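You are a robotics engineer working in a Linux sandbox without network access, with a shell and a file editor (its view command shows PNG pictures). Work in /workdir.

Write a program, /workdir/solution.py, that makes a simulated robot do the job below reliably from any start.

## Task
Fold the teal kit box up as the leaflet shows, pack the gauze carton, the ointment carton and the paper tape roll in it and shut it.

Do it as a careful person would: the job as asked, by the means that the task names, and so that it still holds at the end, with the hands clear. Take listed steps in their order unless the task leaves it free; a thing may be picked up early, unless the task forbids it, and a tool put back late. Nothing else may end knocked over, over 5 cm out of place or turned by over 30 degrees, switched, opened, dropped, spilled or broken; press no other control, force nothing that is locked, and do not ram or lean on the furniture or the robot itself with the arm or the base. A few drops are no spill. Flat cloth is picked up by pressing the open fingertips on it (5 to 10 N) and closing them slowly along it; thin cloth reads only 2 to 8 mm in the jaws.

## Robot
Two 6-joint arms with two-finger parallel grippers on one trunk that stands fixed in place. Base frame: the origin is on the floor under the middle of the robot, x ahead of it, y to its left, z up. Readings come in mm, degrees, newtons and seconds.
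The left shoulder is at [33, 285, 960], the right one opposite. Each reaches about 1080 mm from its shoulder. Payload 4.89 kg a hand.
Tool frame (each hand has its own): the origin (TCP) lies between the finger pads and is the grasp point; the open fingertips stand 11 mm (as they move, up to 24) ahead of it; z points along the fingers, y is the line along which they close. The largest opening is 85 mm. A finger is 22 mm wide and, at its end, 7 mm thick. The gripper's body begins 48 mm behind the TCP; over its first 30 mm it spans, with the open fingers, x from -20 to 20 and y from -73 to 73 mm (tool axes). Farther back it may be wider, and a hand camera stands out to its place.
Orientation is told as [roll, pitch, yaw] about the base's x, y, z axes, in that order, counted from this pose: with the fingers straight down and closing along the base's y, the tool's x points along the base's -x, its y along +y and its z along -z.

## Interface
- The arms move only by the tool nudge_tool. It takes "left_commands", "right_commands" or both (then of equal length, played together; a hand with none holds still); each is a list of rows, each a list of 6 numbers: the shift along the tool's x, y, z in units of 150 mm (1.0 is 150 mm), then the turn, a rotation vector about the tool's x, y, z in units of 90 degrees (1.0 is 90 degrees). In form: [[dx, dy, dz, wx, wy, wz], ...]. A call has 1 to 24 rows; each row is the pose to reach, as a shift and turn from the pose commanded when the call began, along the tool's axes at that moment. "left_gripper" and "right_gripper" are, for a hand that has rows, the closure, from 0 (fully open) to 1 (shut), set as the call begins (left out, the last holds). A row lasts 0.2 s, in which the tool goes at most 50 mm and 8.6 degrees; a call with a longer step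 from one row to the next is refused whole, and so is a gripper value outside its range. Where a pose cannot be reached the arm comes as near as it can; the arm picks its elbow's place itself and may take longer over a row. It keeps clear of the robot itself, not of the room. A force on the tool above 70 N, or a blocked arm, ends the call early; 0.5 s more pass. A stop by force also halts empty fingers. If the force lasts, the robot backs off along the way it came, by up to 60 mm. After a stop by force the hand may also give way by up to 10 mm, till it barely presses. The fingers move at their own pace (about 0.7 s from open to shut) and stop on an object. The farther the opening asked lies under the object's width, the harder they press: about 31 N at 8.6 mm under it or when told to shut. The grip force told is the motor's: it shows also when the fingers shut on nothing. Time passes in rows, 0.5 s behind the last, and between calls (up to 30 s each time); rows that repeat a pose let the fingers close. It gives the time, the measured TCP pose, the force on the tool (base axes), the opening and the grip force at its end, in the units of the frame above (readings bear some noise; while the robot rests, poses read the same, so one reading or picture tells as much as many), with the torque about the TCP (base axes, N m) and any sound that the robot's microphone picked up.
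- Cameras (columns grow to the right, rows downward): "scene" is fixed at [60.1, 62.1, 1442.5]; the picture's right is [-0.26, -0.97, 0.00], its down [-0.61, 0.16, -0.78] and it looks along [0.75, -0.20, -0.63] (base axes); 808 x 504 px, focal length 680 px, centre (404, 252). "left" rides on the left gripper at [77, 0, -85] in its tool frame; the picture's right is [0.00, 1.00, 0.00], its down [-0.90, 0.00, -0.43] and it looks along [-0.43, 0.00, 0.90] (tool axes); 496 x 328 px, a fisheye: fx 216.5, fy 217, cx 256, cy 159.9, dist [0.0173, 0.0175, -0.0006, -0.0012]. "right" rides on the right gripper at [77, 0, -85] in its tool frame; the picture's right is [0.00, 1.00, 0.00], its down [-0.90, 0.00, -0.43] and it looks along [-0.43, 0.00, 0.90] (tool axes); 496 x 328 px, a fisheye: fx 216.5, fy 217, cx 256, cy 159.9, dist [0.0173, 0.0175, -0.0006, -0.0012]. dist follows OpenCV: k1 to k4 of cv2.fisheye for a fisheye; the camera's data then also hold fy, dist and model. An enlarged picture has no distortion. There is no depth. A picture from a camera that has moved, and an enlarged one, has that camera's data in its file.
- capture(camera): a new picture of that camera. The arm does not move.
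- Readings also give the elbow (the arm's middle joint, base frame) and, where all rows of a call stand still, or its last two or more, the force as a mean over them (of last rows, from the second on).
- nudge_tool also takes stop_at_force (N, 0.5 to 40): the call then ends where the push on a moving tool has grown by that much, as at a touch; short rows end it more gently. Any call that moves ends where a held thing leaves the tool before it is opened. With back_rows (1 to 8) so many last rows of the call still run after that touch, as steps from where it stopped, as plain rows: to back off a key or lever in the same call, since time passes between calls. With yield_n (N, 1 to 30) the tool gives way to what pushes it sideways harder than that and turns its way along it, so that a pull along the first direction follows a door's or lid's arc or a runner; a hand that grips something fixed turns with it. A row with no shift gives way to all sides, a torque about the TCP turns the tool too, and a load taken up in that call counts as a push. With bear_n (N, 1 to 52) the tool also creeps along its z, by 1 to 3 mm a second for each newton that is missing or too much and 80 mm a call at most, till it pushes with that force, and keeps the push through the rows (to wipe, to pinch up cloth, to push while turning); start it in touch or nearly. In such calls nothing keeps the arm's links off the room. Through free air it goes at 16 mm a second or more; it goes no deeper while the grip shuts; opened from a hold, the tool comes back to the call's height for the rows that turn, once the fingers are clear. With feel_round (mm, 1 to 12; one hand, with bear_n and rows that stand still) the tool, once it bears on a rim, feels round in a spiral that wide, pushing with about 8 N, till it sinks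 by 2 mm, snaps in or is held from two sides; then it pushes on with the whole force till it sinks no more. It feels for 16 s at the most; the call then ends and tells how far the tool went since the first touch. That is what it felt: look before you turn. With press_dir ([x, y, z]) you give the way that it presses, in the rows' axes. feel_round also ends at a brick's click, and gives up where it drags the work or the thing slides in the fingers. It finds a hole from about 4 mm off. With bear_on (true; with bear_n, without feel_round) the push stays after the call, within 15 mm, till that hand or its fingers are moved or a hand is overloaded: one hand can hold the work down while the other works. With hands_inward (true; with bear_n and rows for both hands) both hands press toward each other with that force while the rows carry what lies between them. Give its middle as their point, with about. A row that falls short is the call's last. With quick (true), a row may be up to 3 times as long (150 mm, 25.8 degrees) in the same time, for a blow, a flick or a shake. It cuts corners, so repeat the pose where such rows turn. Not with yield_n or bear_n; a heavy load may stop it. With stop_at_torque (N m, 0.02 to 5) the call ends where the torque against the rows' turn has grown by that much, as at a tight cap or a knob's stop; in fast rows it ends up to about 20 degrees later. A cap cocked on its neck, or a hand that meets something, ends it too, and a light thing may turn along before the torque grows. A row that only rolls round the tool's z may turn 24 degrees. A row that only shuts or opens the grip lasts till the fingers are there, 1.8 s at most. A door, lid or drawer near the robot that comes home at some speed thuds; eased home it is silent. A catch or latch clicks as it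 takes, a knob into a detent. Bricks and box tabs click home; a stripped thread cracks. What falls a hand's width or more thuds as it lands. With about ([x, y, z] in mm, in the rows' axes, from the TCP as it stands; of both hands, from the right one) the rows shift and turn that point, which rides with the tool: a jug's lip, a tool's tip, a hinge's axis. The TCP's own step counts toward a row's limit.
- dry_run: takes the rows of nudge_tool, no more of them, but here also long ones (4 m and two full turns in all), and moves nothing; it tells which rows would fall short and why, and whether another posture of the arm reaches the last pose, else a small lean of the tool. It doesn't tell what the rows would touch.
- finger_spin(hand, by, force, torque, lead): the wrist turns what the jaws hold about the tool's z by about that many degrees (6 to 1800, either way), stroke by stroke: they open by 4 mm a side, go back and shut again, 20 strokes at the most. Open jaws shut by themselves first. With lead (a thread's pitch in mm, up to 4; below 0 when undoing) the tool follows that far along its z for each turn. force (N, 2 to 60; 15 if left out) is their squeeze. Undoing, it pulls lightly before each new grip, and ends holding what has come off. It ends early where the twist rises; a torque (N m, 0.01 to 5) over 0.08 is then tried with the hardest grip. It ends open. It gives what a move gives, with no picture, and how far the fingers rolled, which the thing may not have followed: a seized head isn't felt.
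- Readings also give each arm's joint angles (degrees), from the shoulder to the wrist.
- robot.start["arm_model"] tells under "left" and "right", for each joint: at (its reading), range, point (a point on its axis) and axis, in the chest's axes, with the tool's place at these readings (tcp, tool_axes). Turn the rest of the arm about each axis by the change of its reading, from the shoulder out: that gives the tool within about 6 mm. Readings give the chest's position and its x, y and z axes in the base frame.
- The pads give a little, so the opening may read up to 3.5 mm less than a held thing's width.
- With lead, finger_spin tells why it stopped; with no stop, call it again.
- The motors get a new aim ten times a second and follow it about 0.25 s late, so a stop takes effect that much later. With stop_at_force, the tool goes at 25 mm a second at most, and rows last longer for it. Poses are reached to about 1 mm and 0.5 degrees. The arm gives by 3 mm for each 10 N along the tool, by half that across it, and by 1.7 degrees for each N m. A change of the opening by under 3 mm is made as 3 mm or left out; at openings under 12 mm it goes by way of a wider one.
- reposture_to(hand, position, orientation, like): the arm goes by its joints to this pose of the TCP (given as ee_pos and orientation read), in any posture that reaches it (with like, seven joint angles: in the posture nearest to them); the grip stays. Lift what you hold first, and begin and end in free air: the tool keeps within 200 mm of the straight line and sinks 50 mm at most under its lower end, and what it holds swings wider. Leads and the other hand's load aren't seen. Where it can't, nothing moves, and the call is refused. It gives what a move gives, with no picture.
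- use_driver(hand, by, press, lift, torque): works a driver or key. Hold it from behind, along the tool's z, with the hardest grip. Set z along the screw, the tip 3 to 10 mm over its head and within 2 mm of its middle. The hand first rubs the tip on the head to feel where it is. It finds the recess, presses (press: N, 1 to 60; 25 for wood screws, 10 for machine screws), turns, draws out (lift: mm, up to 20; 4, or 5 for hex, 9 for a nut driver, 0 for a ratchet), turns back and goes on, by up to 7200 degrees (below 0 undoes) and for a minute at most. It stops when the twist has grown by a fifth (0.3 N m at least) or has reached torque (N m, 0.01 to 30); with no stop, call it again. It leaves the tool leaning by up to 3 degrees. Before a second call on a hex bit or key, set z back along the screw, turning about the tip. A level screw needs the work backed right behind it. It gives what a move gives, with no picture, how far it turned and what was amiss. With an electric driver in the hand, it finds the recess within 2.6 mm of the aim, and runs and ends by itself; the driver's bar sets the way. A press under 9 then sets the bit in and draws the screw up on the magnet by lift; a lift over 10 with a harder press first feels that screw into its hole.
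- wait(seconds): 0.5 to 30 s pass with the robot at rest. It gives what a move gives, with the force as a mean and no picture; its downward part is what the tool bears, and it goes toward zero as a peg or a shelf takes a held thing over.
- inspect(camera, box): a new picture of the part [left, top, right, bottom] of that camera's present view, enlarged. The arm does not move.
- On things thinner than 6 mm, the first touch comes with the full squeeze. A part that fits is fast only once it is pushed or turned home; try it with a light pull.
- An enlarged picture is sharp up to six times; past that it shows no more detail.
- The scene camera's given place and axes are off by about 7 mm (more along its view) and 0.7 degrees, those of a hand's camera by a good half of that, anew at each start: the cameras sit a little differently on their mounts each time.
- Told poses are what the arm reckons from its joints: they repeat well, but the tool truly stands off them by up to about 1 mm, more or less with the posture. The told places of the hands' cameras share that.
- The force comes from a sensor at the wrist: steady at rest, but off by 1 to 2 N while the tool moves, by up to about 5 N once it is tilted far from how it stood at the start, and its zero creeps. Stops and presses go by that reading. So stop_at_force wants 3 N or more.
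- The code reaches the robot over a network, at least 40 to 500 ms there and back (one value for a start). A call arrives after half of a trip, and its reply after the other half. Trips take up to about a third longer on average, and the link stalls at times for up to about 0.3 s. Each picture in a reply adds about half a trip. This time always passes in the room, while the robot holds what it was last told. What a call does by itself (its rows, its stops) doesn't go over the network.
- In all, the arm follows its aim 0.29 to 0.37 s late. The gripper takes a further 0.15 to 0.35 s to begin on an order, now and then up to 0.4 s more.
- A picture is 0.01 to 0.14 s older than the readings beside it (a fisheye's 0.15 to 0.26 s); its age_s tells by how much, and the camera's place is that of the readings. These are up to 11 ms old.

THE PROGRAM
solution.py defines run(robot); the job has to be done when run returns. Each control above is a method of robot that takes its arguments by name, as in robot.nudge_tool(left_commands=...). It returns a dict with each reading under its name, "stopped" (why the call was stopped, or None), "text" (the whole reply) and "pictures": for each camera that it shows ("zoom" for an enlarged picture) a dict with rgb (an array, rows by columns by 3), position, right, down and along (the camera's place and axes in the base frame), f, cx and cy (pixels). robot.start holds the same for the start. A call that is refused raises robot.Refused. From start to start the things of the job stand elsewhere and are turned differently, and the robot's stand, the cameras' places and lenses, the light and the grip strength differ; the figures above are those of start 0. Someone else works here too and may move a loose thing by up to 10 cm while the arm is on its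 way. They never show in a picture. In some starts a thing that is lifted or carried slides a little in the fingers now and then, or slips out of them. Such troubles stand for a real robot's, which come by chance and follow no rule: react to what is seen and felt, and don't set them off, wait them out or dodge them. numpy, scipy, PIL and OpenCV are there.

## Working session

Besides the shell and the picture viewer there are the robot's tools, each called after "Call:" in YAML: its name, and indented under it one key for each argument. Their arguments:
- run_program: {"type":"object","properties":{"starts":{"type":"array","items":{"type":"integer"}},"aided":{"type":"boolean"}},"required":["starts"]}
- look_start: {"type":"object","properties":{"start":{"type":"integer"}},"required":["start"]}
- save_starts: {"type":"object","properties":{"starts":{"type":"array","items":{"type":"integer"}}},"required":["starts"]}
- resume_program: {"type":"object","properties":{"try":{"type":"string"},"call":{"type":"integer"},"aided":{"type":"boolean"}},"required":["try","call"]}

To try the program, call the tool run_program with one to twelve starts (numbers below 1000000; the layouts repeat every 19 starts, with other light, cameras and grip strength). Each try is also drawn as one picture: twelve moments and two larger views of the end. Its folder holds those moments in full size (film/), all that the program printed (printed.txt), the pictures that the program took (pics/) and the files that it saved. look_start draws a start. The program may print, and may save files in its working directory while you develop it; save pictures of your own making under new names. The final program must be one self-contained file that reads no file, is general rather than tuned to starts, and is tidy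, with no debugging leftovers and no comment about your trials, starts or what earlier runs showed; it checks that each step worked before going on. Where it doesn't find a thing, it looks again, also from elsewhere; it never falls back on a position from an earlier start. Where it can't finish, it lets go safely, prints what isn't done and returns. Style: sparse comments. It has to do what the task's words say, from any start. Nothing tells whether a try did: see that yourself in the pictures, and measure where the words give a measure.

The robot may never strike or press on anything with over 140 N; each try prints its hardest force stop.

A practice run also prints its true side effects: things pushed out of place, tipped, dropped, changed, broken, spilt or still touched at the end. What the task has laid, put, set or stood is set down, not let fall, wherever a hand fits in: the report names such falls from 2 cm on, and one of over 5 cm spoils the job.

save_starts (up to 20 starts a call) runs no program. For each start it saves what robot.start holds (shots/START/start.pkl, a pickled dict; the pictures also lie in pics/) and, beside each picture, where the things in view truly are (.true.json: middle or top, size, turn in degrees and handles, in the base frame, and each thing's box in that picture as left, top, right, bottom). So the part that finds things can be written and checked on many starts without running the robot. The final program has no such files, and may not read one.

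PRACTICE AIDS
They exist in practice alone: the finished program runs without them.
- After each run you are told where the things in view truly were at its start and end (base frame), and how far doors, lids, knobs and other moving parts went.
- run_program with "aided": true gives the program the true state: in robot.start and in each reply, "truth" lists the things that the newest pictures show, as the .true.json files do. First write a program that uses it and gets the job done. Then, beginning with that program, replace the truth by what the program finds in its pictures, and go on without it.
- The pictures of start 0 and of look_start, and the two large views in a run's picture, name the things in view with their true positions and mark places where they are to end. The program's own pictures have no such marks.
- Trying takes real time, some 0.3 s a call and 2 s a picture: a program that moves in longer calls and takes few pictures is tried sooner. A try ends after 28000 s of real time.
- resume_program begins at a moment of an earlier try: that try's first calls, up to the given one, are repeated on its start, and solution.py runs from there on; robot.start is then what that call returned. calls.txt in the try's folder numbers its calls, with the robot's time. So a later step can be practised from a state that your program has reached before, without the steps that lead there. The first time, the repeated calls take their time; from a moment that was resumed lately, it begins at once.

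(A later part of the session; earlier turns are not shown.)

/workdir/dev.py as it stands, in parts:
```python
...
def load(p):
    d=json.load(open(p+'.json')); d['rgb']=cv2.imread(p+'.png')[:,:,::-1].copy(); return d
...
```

View /tmp/a.png

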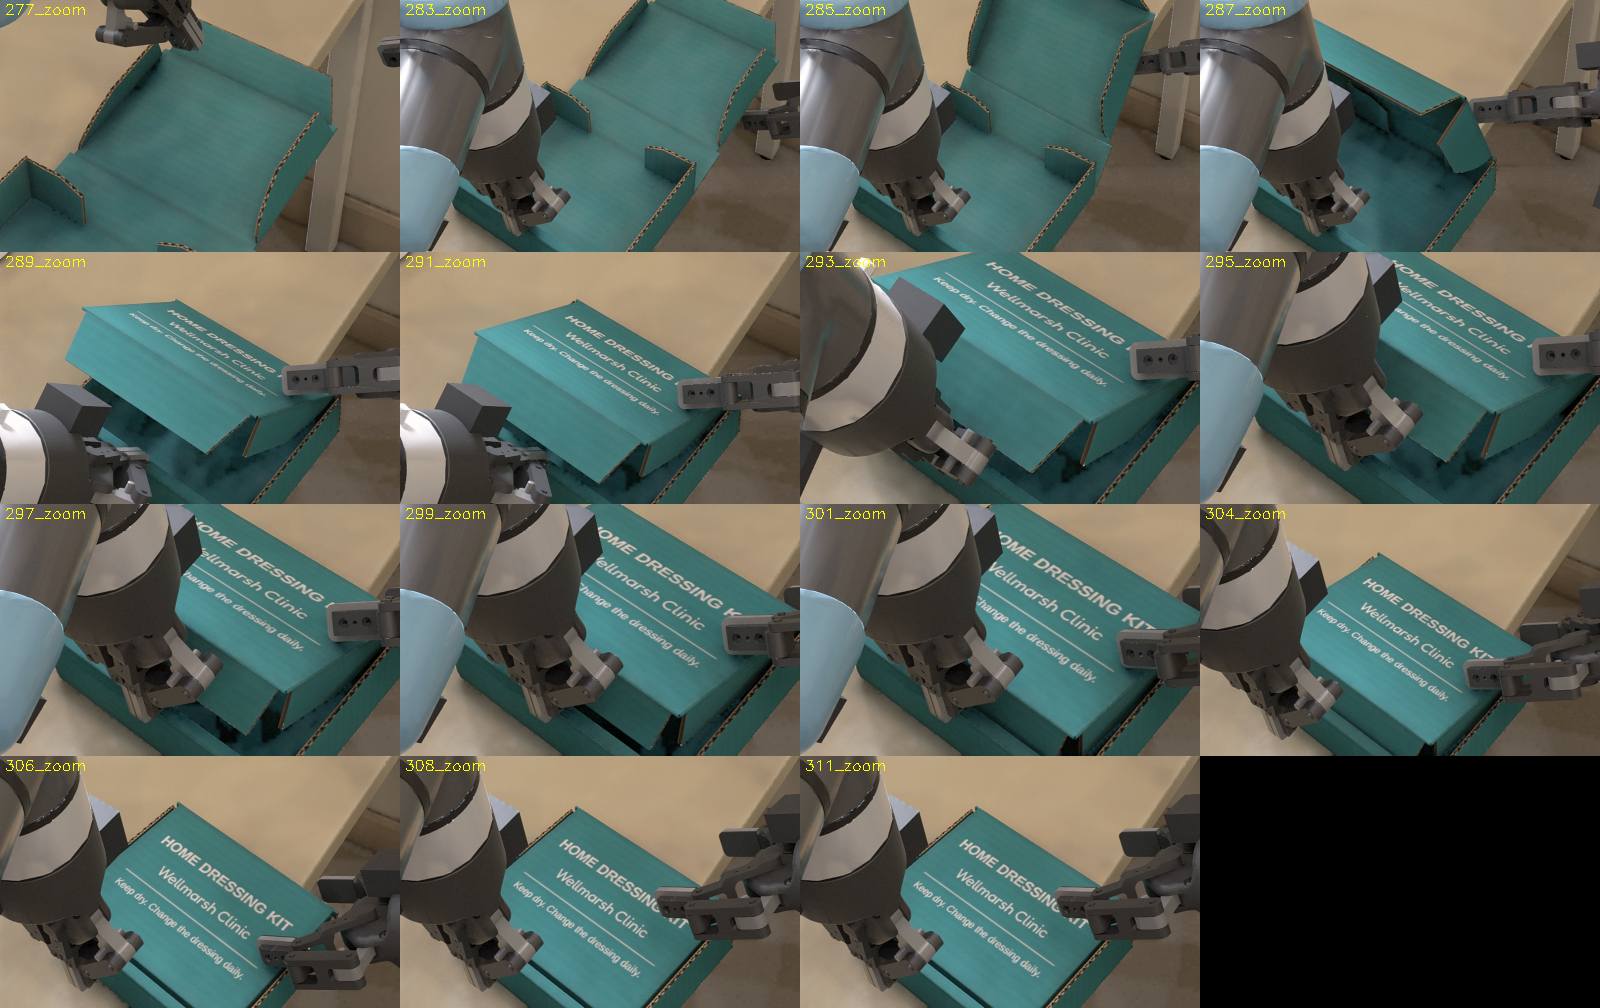

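```bash
cd /workdir
cat > /tmp/m.py <<'EOF'
import cv2,numpy as np,json,sys
I=[]
for s in map(int,sys.argv[1:]):
    im=cv2.imread(f'shots/{s}/pics/000_scene.png'); im=cv2.resize(im,(540,337),interpolation=cv2.INTER_AREA)
    im=(255*(im/255.)**0.8).astype(np.uint8); cv2.putText(im,str(s),(4,24),0,.9,(0,255,255),2); I.append(im)
while len(I)%3: I.append(I[0]*0)
cv2.imwrite('/tmp/a.png',np.vstack([np.hstack(I[k:k+3]) for k in range(0,len(I),3)]))
EOF
python /tmp/m.py 1 2 3 4 5 6 7 8 9; cp /tmp/a.png /tmp/b.png; python /tmp/m.py 10 11 12 13 14 15 16 17 18
python - <<'EOF'
import json,pickle,numpy as np
for s in range(19):
    T={}
    for c in ('scene','left','right'):
        for t in json.load(open(f'shots/{s}/pics/000_{c}.true.json'))['things']: T[t['name']]=t
    d=pickle.load(open(f'shots/{s}/start.pkl','rb')); c=d['pictures']['scene']
    g=lambda n:(tuple(int(v) for v in T[n]['centre'][:3])+(int(T[n]['yaw']),)) if n in T else None
    print(s,g('teal kit box'),g('gauze carton'),g('ointment carton'),g('paper tape roll'),np.round(c['position']).astype(int),np.round(c['along'],2),int(c['f']),np.round(d['chest position']))
EOF
```

```text
0 (728, -20, 741, -131) (924, -357, 751, -38) (1105, -297, 750, 153) (734, 243, 749, -72) [  60   62 1442] [ 0.75 -0.2  -0.63] 680 [ -0.   0. 960.]
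1 (726, -142, 741, 52) (911, -460, 751, 143) (1048, -430, 750, -166) (417, 70, 749, 71) [  98   78 1545] [ 0.58 -0.31 -0.76] 493 [ -0.  -0. 960.]
2 (619, 316, 741, -83) (994, 304, 751, 133) (920, 549, 750, -51) (391, 340, 749, 145) [  17  -12 1846] [ 0.56  0.26 -0.79] 692 [ -0.   0. 960.]
3 (751, -277, 741, 50) (888, -529, 751, -103) (1030, -400, 750, -166) (512, 142, 749, -93) [ 296 -267 1814] [ 0.36  0.01 -0.93] 638 [ -0.   0. 960.]
4 (702, -166, 741, -154) (1035, -276, 751, -159) (946, -488, 750, -118) (535, 17, 749, -116) [ 154  -94 1564] [ 0.65 -0.07 -0.76] 561 [ -0.  -0. 960.]
5 (658, -114, 741, -145) (851, -414, 751, 4) (1011, -365, 750, -116) (417, 71, 749, -15) [ -32 -199 1480] [ 0.71  0.14 -0.69] 692 [ -0.  -0. 960.]
6 (658, 308, 741, -110) (1040, 215, 751, 32) (1008, 353, 750, 58) (430, 224, 749, -3) [ 152   39 1513] [ 0.64  0.23 -0.73] 548 [ -0.   0. 960.]
7 (678, -135, 741, -134) (1075, -367, 751, -148) (970, -340, 750, 92) (483, 8, 749, -152) [ 113   80 1458] [ 0.68 -0.3  -0.67] 518 [  0.   0. 960.]
8 (763, -186, 741, -125) (871, -464, 751, 9) (1028, -454, 750, 164) (563, 143, 749, 117) [ -20  110 1370] [ 0.78 -0.3  -0.55] 677 [ -0.  -0. 960.]
9 (627, -231, 741, -130) (1020, -331, 751, -65) (965, -560, 750, 39) (572, 0, 749, 17) [ 180 -208 1622] [ 0.59  0.02 -0.81] 567 [  0.   0. 960.]
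10 (741, -39, 741, -121) (941, -324, 751, -172) (1051, -279, 750, -91) (619, 198, 749, -60) [ -38   44 1846] [ 0.65 -0.12 -0.75] 692 [  0.   0. 960.]
11 (676, -82, 741, -139) (1066, -436, 751, 68) (950, -342, 750, -176) (559, 224, 749, 135) [ 165  -60 1667] [ 0.59 -0.1  -0.8 ] 547 [  0.   0. 960.]
12 (641, 253, 741, -114) (1068, 381, 751, -3) (1007, 240, 750, -10) (393, 419, 749, -30) [-101 -306 1684] [ 0.63  0.49 -0.61] 692 [ -0.   0. 960.]
13 (720, -156, 741, -162) (932, -473, 751, 27) (1054, -425, 750, -90) (671, 199, 749, -14) [ 744 -581 1793] [ 0.06  0.35 -0.93] 431 [ -0.   0. 960.]
14 (616, 319, 741, -107) (959, 199, 751, -76) (1077, 202, 750, -30) (368, 319, 749, -57) [  43   74 1443] [ 0.7   0.25 -0.67] 582 [  0.  -0. 960.]
15 (741, -34, 741, -150) (1009, -351, 751, -138) (1107, -253, 750, -55) (556, 148, 749, 48) [-116   -7 1769] [ 0.7  -0.1  -0.71] 692 [  0.  -0. 960.]
16 (644, -225, 741, -161) (892, -552, 751, 22) (983, -436, 750, 161) (522, 52, 749, 157) [-185  -62 1805] [ 0.7  -0.11 -0.7 ] 692 [  0.  -0. 960.]
17 (722, -195, 741, -123) (1120, -386, 751, -177) (955, -519, 750, 169) (620, 247, 749, 79) [ -88  127 1384] [ 0.82 -0.28 -0.5 ] 692 [  0.   0. 960.]
18 (711, 257, 741, 118) (941, 173, 751, 136) (986, 287, 750, -116) (323, 236, 749, 96) [  56  -78 1460] [ 0.66  0.31 -0.69] 571 [  0.   0. 960.]
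```

View /tmp/b.png

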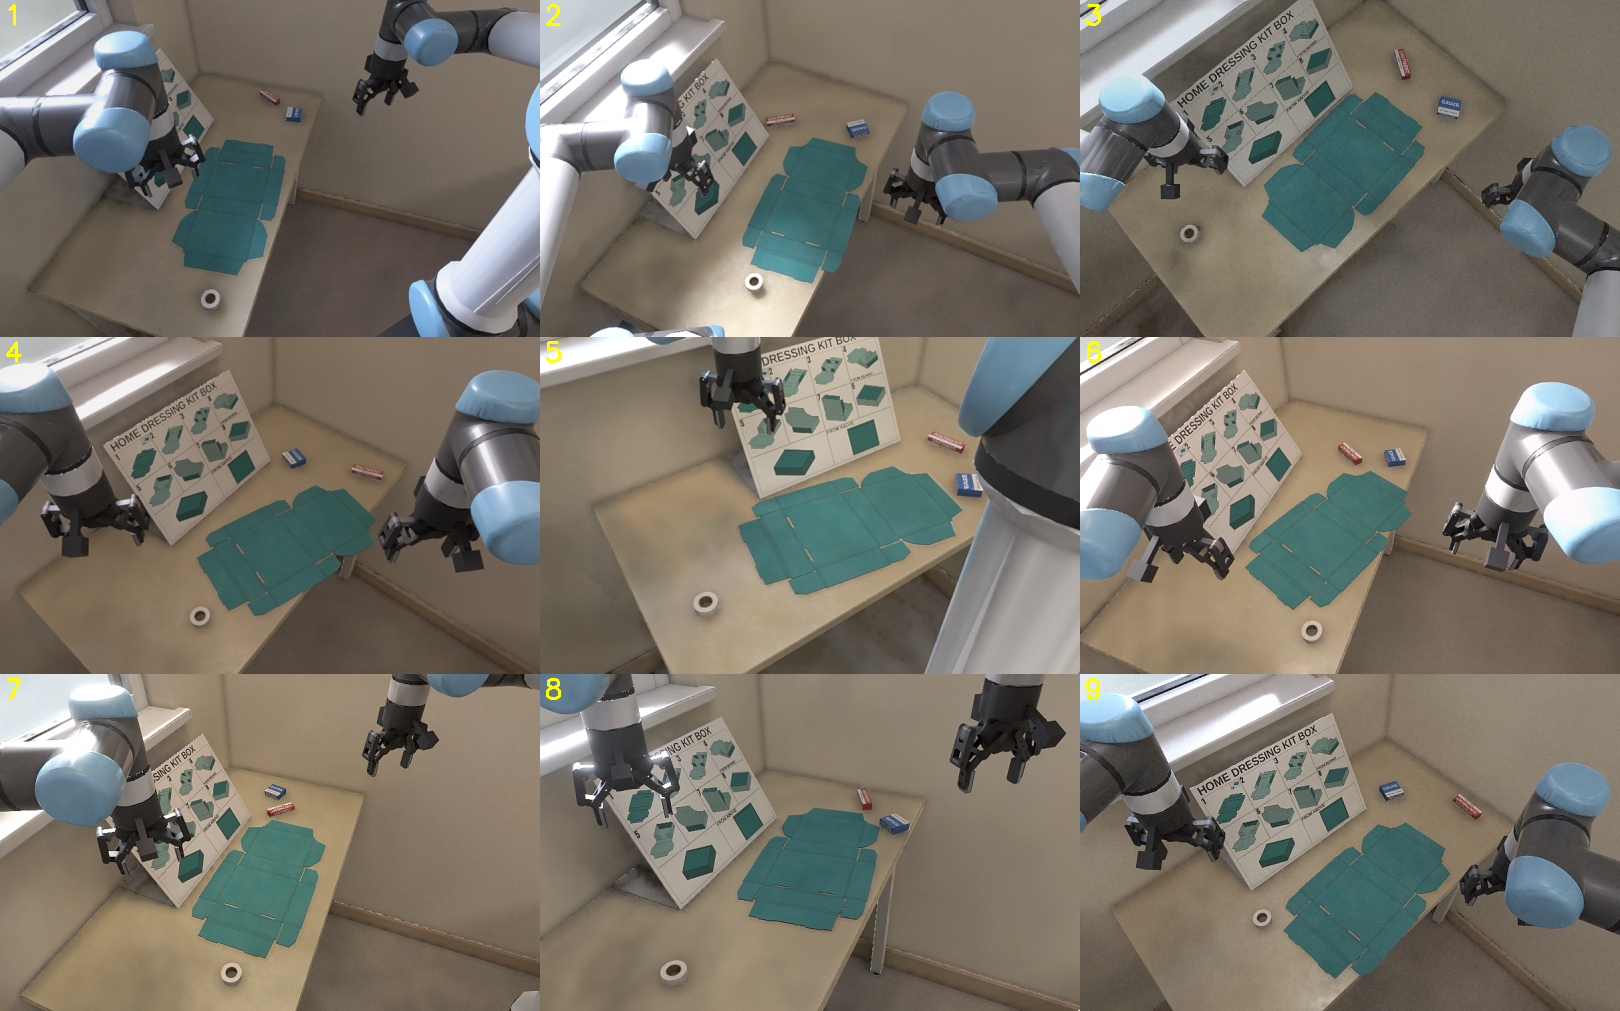

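View /tmp/a.png

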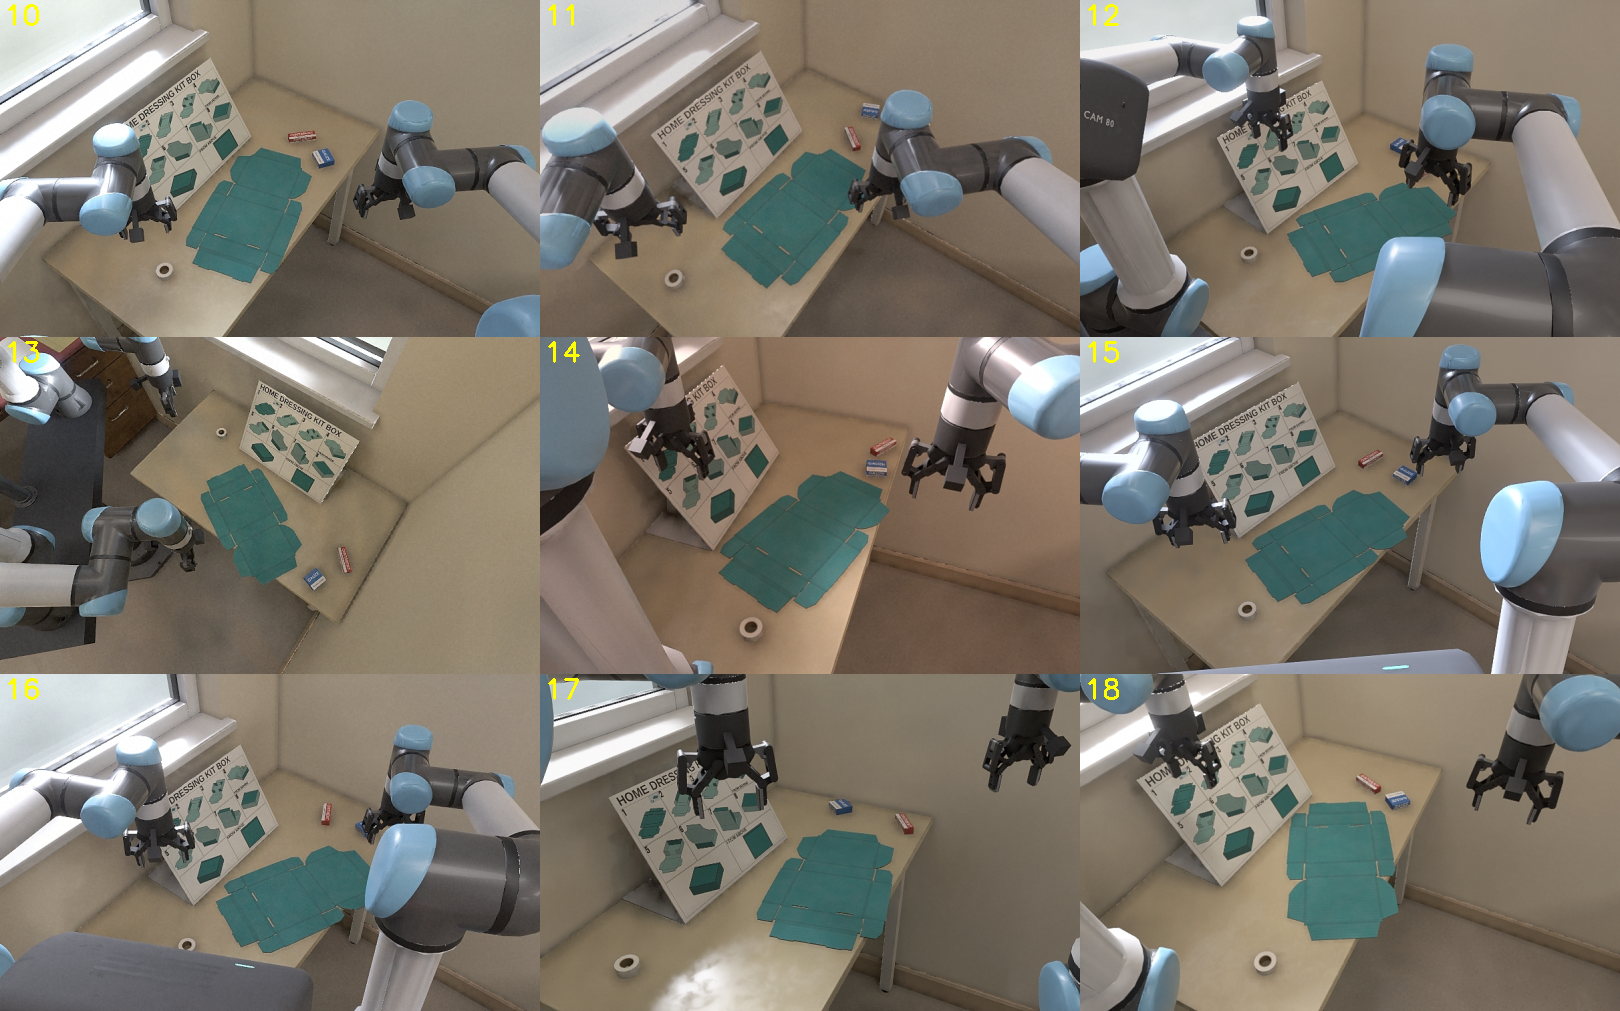

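```bash
cd /workdir && cat kin.py; python - <<'EOF'
import pickle,numpy as np,json
d=pickle.load(open('shots/0/start.pkl','rb'))
print(d.keys())
for h in ('left','right'):
    m=d['arm_model'][h]; print(h,{k:v for k,v in m.items() if k!='joints'})
    for j in m['joints']: print('  ',j)
print({k:(v if k!='rgb' else v.shape) for k,v in d['pictures']['left'].items()})
for s in range(19):
    d=pickle.load(open(f'shots/{s}/start.pkl','rb'))
    T=json.load(open(f'shots/{s}/pics/000_scene.true.json'))['things']
    c=d['pictures']['left']
    print(s,d['left_ee_pos'],d['left_orientation'],d['right_ee_pos'],d['right_orientation'],[t['size'] for t in T if t['name'] in('teal kit box',)],d['arm_model']['left']['joints'][0]['point'],c['rgb'].shape,c['f'],c.get('model'),d['pictures']['scene']['rgb'].shape,d['pictures']['scene'].get('model'))
EOF
```

```text
import numpy as np,pickle
from scipy.spatial.transform import Rotation as Rot
d=pickle.load(open('shots/0/start.pkl','rb'))
np.set_printoptions(suppress=True,precision=2,linewidth=200)
for h in ('left','right'):
    m=d['arm_model'][h]; idx=[0,1,3,4,5,6]
    P=np.array(m['point'])[idx]; A=np.array(m['axis'])[idx]; q=np.array(m['at'])[idx]; tcp=np.array(m['tcp']); R=np.array(m['tool_axes']).T
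    for i in range(6):
        Q=Rot.from_rotvec(-np.radians(q[i])*A[i]/np.linalg.norm(A[i])).as_matrix()
        P[i+1:]=(P[i+1:]-P[i])@Q.T+P[i]; A[i+1:]=A[i+1:]@Q.T; tcp=Q@(tcp-P[i])+P[i]; R=Q@R
    print(h);print(np.hstack([P,A]));print(tcp);print(R)
dict_keys(['stopped', 'text', 'time_s', 'left_ee_pos', 'left_orientation', 'left_force', 'left_wrist_torque', 'left_grip_width', 'left_grip_force', 'left_joint angles', 'left_elbow', 'right_ee_pos', 'right_orientation', 'right_force', 'right_wrist_torque', 'right_grip_width', 'right_grip_force', 'right_joint angles', 'right_elbow', 'chest position', 'chest axes', 'pictures', 'arm_model'])
left {'at': [11.16, 20.68, 0.0, 90.81, 111.58, 90.0, 11.14], 'range': [[-170.0, 170.0], [-95.0, 112.0], [0.0, 0.0], [2.0, 164.0], [-66.0, 273.0], [-170.0, 170.0], [-175.0, 175.0]], 'point': [[60.0, 420.0, 0.0], [33.3, 284.6, 0.0], [33.3, 284.6, 0.0], [205.9, 384.1, 397.6], [563.7, 313.4, 254.0], [539.1, 188.9, 254.0], [637.4, 169.5, 154.2]], 'axis': [[0.0, 0.0, -1.0], [0.1936, 0.9811, 0.0], [0.0, 0.0, 0.0], [0.1936, 0.9811, 0.0], [-0.1936, -0.9811, 0.0], [0.9811, -0.1936, 0.0015], [-0.0015, 0.0003, 1.0]], 'slides': [False, False, False, False, False, False, False], 'tcp': [637.6, 169.4, 12.1], 'tool_axes': [[-1.0, 0.0005, -0.0015], [0.0005, 1.0, -0.0003], [0.0015, -0.0003, -1.0]]}Traceback (most recent call last):
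  File "<stdin>", line 6, in <module>
KeyError: 'joints'
```

```bash
cd /workdir && python kin.py; python - <<'EOF'
import pickle,numpy as np,json
for s in range(19):
    d=pickle.load(open(f'shots/{s}/start.pkl','rb'))
    T=json.load(open(f'shots/{s}/pics/000_scene.true.json'))['things']
    c=d['pictures']['left']
    print(s,d['left_ee_pos'],d['left_orientation'],d['right_ee_pos'],d['right_orientation'],[t['size'] for t in T if t['name'] in('teal kit box',)][0],d['arm_model']['left']['point'][0],c['rgb'].shape[:2],c['f'],c.get('model'),d['pictures']['scene']['rgb'].shape[:2],d['pictures']['scene'].get('model'))
print({k:(v if k!='rgb' else v.shape) for k,v in d['pictures']['left'].items()})
print(d['text'][-900:])
EOF
```

```text
left
[[ 60.   420.     0.     0.     0.    -1.  ]
 [ 60.01 281.99   0.     0.     1.     0.  ]
 [ 60.01 413.02 424.98   0.     1.    -0.  ]
 [ 60.01 412.93 816.95  -0.    -1.    -0.  ]
 [ 59.98 286.02 816.95   1.    -0.    -0.  ]
 [160.02 186.07 816.94   0.     1.    -0.  ]]
[160.    43.97 817.  ]
[[-1.  0. -0.]
 [ 0. -0. -1.]
 [-0. -1.  0.]]
right
[[  60.   -420.      0.      0.      0.      1.  ]
 [  60.02 -282.03    0.      0.      1.      0.  ]
 [  60.05 -413.    425.      0.      1.      0.  ]
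 [  60.12 -413.02  816.99   -0.     -1.     -0.  ]
 [  60.08 -285.95  816.99   -1.      0.     -0.  ]
 [ 160.13 -185.95  816.92   -0.      1.     -0.  ]]
[160.08 -43.95 816.97]
[[-1. -0. -0.]
 [-0.  0.  1.]
 [-0.  1. -0.]]
0 [637.7, 169.4, 972.0] [0.0, -0.1, 0.0] [663.7, -305.6, 985.4] [0.0, -0.1, -0.1] [183.0, 148.0, 3.0] [60.0, 420.0, 0.0] (328, 496) 216.5 fisheye (504, 808) None
1 [558.0, 58.3, 1037.2] [0.0, 0.0, 0.0] [576.2, -485.2, 1014.5] [0.0, 0.0, 0.0] [183.0, 148.0, 3.0] [60.0, 420.0, 0.0] (328, 496) 216.5 fisheye (504, 808) None
2 [404.7, 477.3, 1078.2] [0.0, -0.1, 0.0] [560.4, 23.6, 1059.1] [0.0, -0.1, 0.0] [183.0, 148.0, 3.0] [60.0, 420.0, 0.0] (328, 496) 216.5 fisheye (504, 808) None
3 [594.6, 51.1, 1007.2] [0.0, 0.0, 0.0] [547.4, -592.1, 972.8] [0.0, 0.1, -0.1] [183.0, 148.0, 3.0] [60.0, 420.0, 0.0] (328, 496) 216.5 fisheye (504, 808) None
4 [546.9, 124.6, 1049.9] [0.0, 0.0, 0.0] [462.8, -373.0, 1056.8] [0.0, -0.2, -0.2] [183.0, 148.0, 3.0] [60.0, 420.0, 0.0] (328, 496) 216.5 fisheye (504, 808) None
5 [645.5, 43.2, 994.4] [0.0, 0.0, 0.1] [650.6, -459.2, 971.6] [0.0, 0.0, 0.0] [183.0, 148.0, 3.0] [60.0, 420.0, 0.0] (328, 496) 216.5 fisheye (504, 808) None
6 [390.4, 402.3, 974.3] [0.0, 0.1, 0.0] [558.1, -50.7, 1008.3] [0.0, -0.1, 0.0] [183.0, 148.0, 3.0] [60.0, 420.0, 0.0] (328, 496) 216.5 fisheye (504, 808) None
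7 [609.5, 94.0, 1012.1] [0.0, 0.0, 0.0] [648.9, -451.1, 1058.5] [0.0, 0.0, 0.0] [183.0, 148.0, 3.0] [60.0, 420.0, 0.0] (328, 496) 216.5 fisheye (504, 808) None
8 [665.1, 149.3, 1011.8] [0.0, 0.0, 0.0] [481.9, -376.6, 1063.8] [0.0, 0.0, 0.0] [183.0, 148.0, 3.0] [60.0, 420.0, 0.0] (328, 496) 216.5 fisheye (504, 808) None
9 [555.1, 79.7, 1055.2] [0.0, 0.0, 0.0] [508.1, -473.4, 1014.4] [0.0, 0.0, 0.0] [183.0, 148.0, 3.0] [60.0, 420.0, 0.0] (328, 496) 216.5 fisheye (504, 808) None
10 [589.8, 201.4, 985.3] [0.0, 0.0, -0.1] [532.8, -331.9, 1003.3] [0.0, 0.1, -0.1] [183.0, 148.0, 3.0] [60.0, 420.0, 0.0] (328, 496) 216.5 fisheye (504, 808) None
11 [531.4, 178.9, 1045.0] [0.0, 0.0, 0.0] [554.7, -284.5, 986.8] [0.1, 0.0, -0.1] [183.0, 148.0, 3.0] [60.0, 420.0, 0.0] (328, 496) 216.5 fisheye (504, 808) None
12 [524.5, 437.1, 1039.8] [0.0, 0.0, 0.2] [560.1, 5.6, 1077.5] [0.1, 0.0, 0.0] [183.0, 148.0, 3.0] [60.0, 420.0, 0.0] (328, 496) 216.5 fisheye (504, 808) None
13 [542.3, 142.1, 1026.9] [-0.1, 0.0, 0.0] [559.2, -350.1, 973.9] [0.0, 0.0, 0.0] [183.0, 148.0, 3.0] [60.0, 420.0, 0.0] (328, 496) 216.5 fisheye (504, 808) None
14 [524.8, 517.1, 982.6] [0.0, 0.0, 0.0] [560.2, 29.9, 1023.6] [0.1, -0.1, 0.0] [183.0, 148.0, 3.0] [60.0, 420.0, 0.0] (328, 496) 216.5 fisheye (504, 808) None
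15 [526.8, 192.1, 1062.8] [-0.1, 0.0, -0.2] [701.7, -341.0, 1039.9] [0.0, 0.0, 0.0] [183.0, 148.0, 3.0] [60.0, 420.0, 0.0] (328, 496) 216.5 fisheye (504, 808) None
16 [556.9, 66.2, 1052.7] [0.1, 0.0, 0.1] [596.0, -478.9, 1003.4] [0.0, 0.0, 0.0] [183.0, 148.0, 3.0] [60.0, 420.0, 0.0] (328, 496) 216.5 fisheye (504, 808) None
17 [559.6, 32.9, 1075.3] [0.0, 0.0, 0.0] [586.2, -532.3, 1022.7] [0.0, 0.0, 0.0] [183.0, 148.0, 3.0] [60.0, 420.0, 0.0] (328, 496) 216.5 fisheye (504, 808) None
18 [505.3, 486.4, 1015.4] [0.0, 0.1, -0.1] [642.5, -109.0, 1029.6] [0.0, 0.0, 0.0] [183.0, 148.0, 3.0] [60.0, 420.0, 0.0] (328, 496) 216.5 fisheye (504, 808) None
{'position': array([ 428.3,  487.4, 1099.8]), 'right': array([ 0.0013,  1.    , -0.0011]), 'down': array([ 9.032e-01, -7.000e-04,  4.292e-01]), 'along': array([ 0.4292, -0.0015, -0.9032]), 'f': 216.5, 'cx': 256.0, 'cy': 159.9, 'fy': 217.0, 'dist': array([ 0.0173,  0.0175, -0.0006, -0.0012]), 'model': 'fisheye', 'age_s': 0.208, 'rgb': (328, 496, 3)}
time_s: 0.0
left_ee_pos: [505.3, 486.4, 1015.4]
left_orientation: [0.0, 0.1, -0.1]
left_force: [0.0, 0.0, 0.0]
left_wrist_torque: [0.0, 0.0, 0.0]
left_grip_width: 85.1
left_grip_force: 0.0
left_joint angles: [-25.8, -5.6, 0.0, 114.2, 108.6, 90.0, -25.9]
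left_elbow: [25.9, 396.2, 1382.8]
right_ee_pos: [642.5, -109.0, 1029.6]
right_orientation: [0.0, 0.0, 0.0]
right_force: [0.0, 0.0, 0.0]
right_wrist_torque: [0.0, 0.0, 0.0]
right_grip_width: 85.1
right_grip_force: 0.1
right_joint angles: [16.4, 22.6, 0.0, 79.3, 101.9, 90.0, 16.4]
right_elbow: [214.1, -367.1, 1351.9]
chest position: [0.0, 0.0, 959.8]
chest axes: [[1.0, 0.0, 0.0], [0.0, 1.0, 0.0], [0.0, 0.0, 1.0]]
```

```bash
cd /workdir && grep -h "stopped\|off " runs/*/printed.txt | cut -c1-110 | sort | uniq -c | sort -rn | head -20; cat > /tmp/m2.py <<'EOF'
import cv2,numpy as np,json,sys
I=[]
for s in map(int,sys.argv[1:]):
  for c in ('left','right'):
    im=cv2.imread(f'shots/{s}/pics/000_{c}.png'); im=cv2.resize(im,(400,264),interpolation=cv2.INTER_AREA)
    cv2.putText(im,str(s),(4,24),0,.9,(0,255,255),2); I.append(im)
cv2.imwrite('/tmp/a.png',np.vstack([np.hstack(I[k:k+4]) for k in range(0,len(I),4)]))
EOF
python /tmp/m2.py 0 2 3 7 14 17
```

```text
      3   stopped: stopped in row 2 (right hand): the held thing left the tool; the comma
      3   off left 8.1 0.9 []
      2   off left 9.0 1.4 []
      2   off left 8.3 0.9 []
      2   off left 7.5 0.0 ['stops so far: 1, the hardest at 70 N']
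      2   off left 7.1 0.9 []
      2   off left 13.7 0.7 ["left joints allow a turn about the tool's z of: [240.0, -110.0]"]
      1 stopped in row 8 (right hand): the force on the tool changed by as much as was asked; the commanded pose now l
      1 off R [58.9 39.7 51.5] [ 4.6 -0.4  0.4] L [  -0.4 -121.3  100.9] [-0.  -0.6  0.2]
      1 off R [57.9 39.1 50.5] [ 4.8 -0.5  0.2] L [  -0.5 -121.3  100.9] [ 0.2 -0.3  0.4]
      1 off R [-0.9 31.5  7.4] [1.1 0.2 3.2] L [  0.6 -68.5  86.6] [ 0.4  0.4 -0.2]
      1 chest axes: [[1.0, 0.0, 0.0], [0.0, 1.0, 0.0], [0.0, 0.0, 1.0]] dict_keys(['stopped', 'text', 'time_s', 'left_
      1   stopped: stopped in row 8 (right hand): the force on the tool changed by as much as was asked; the commanded
      1   stopped: stopped in row 6 (left hand): the force on the tool changed by as much as was asked; the commanded 
      1   stopped: stopped in row 5 (left hand): the held thing left the tool; the comman
      1   stopped: stopped in row 4 (right hand): the force on the tool passed its limit 
      1   stopped: stopped in row 2 (right hand): the force on the tool passed its limit 
      1   stopped: stopped in row 15 (left hand): the force on the tool passed its limit 
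      1   off right 91.6 22.5 ['left hand out of reach, approached as far as the arm can: row 1 (row 1: joint 6 at its
      1   off right 69.7 30.0 ['left hand out of reach, approached as far as the arm can: row 11 (row 11: joint 6 at i
```

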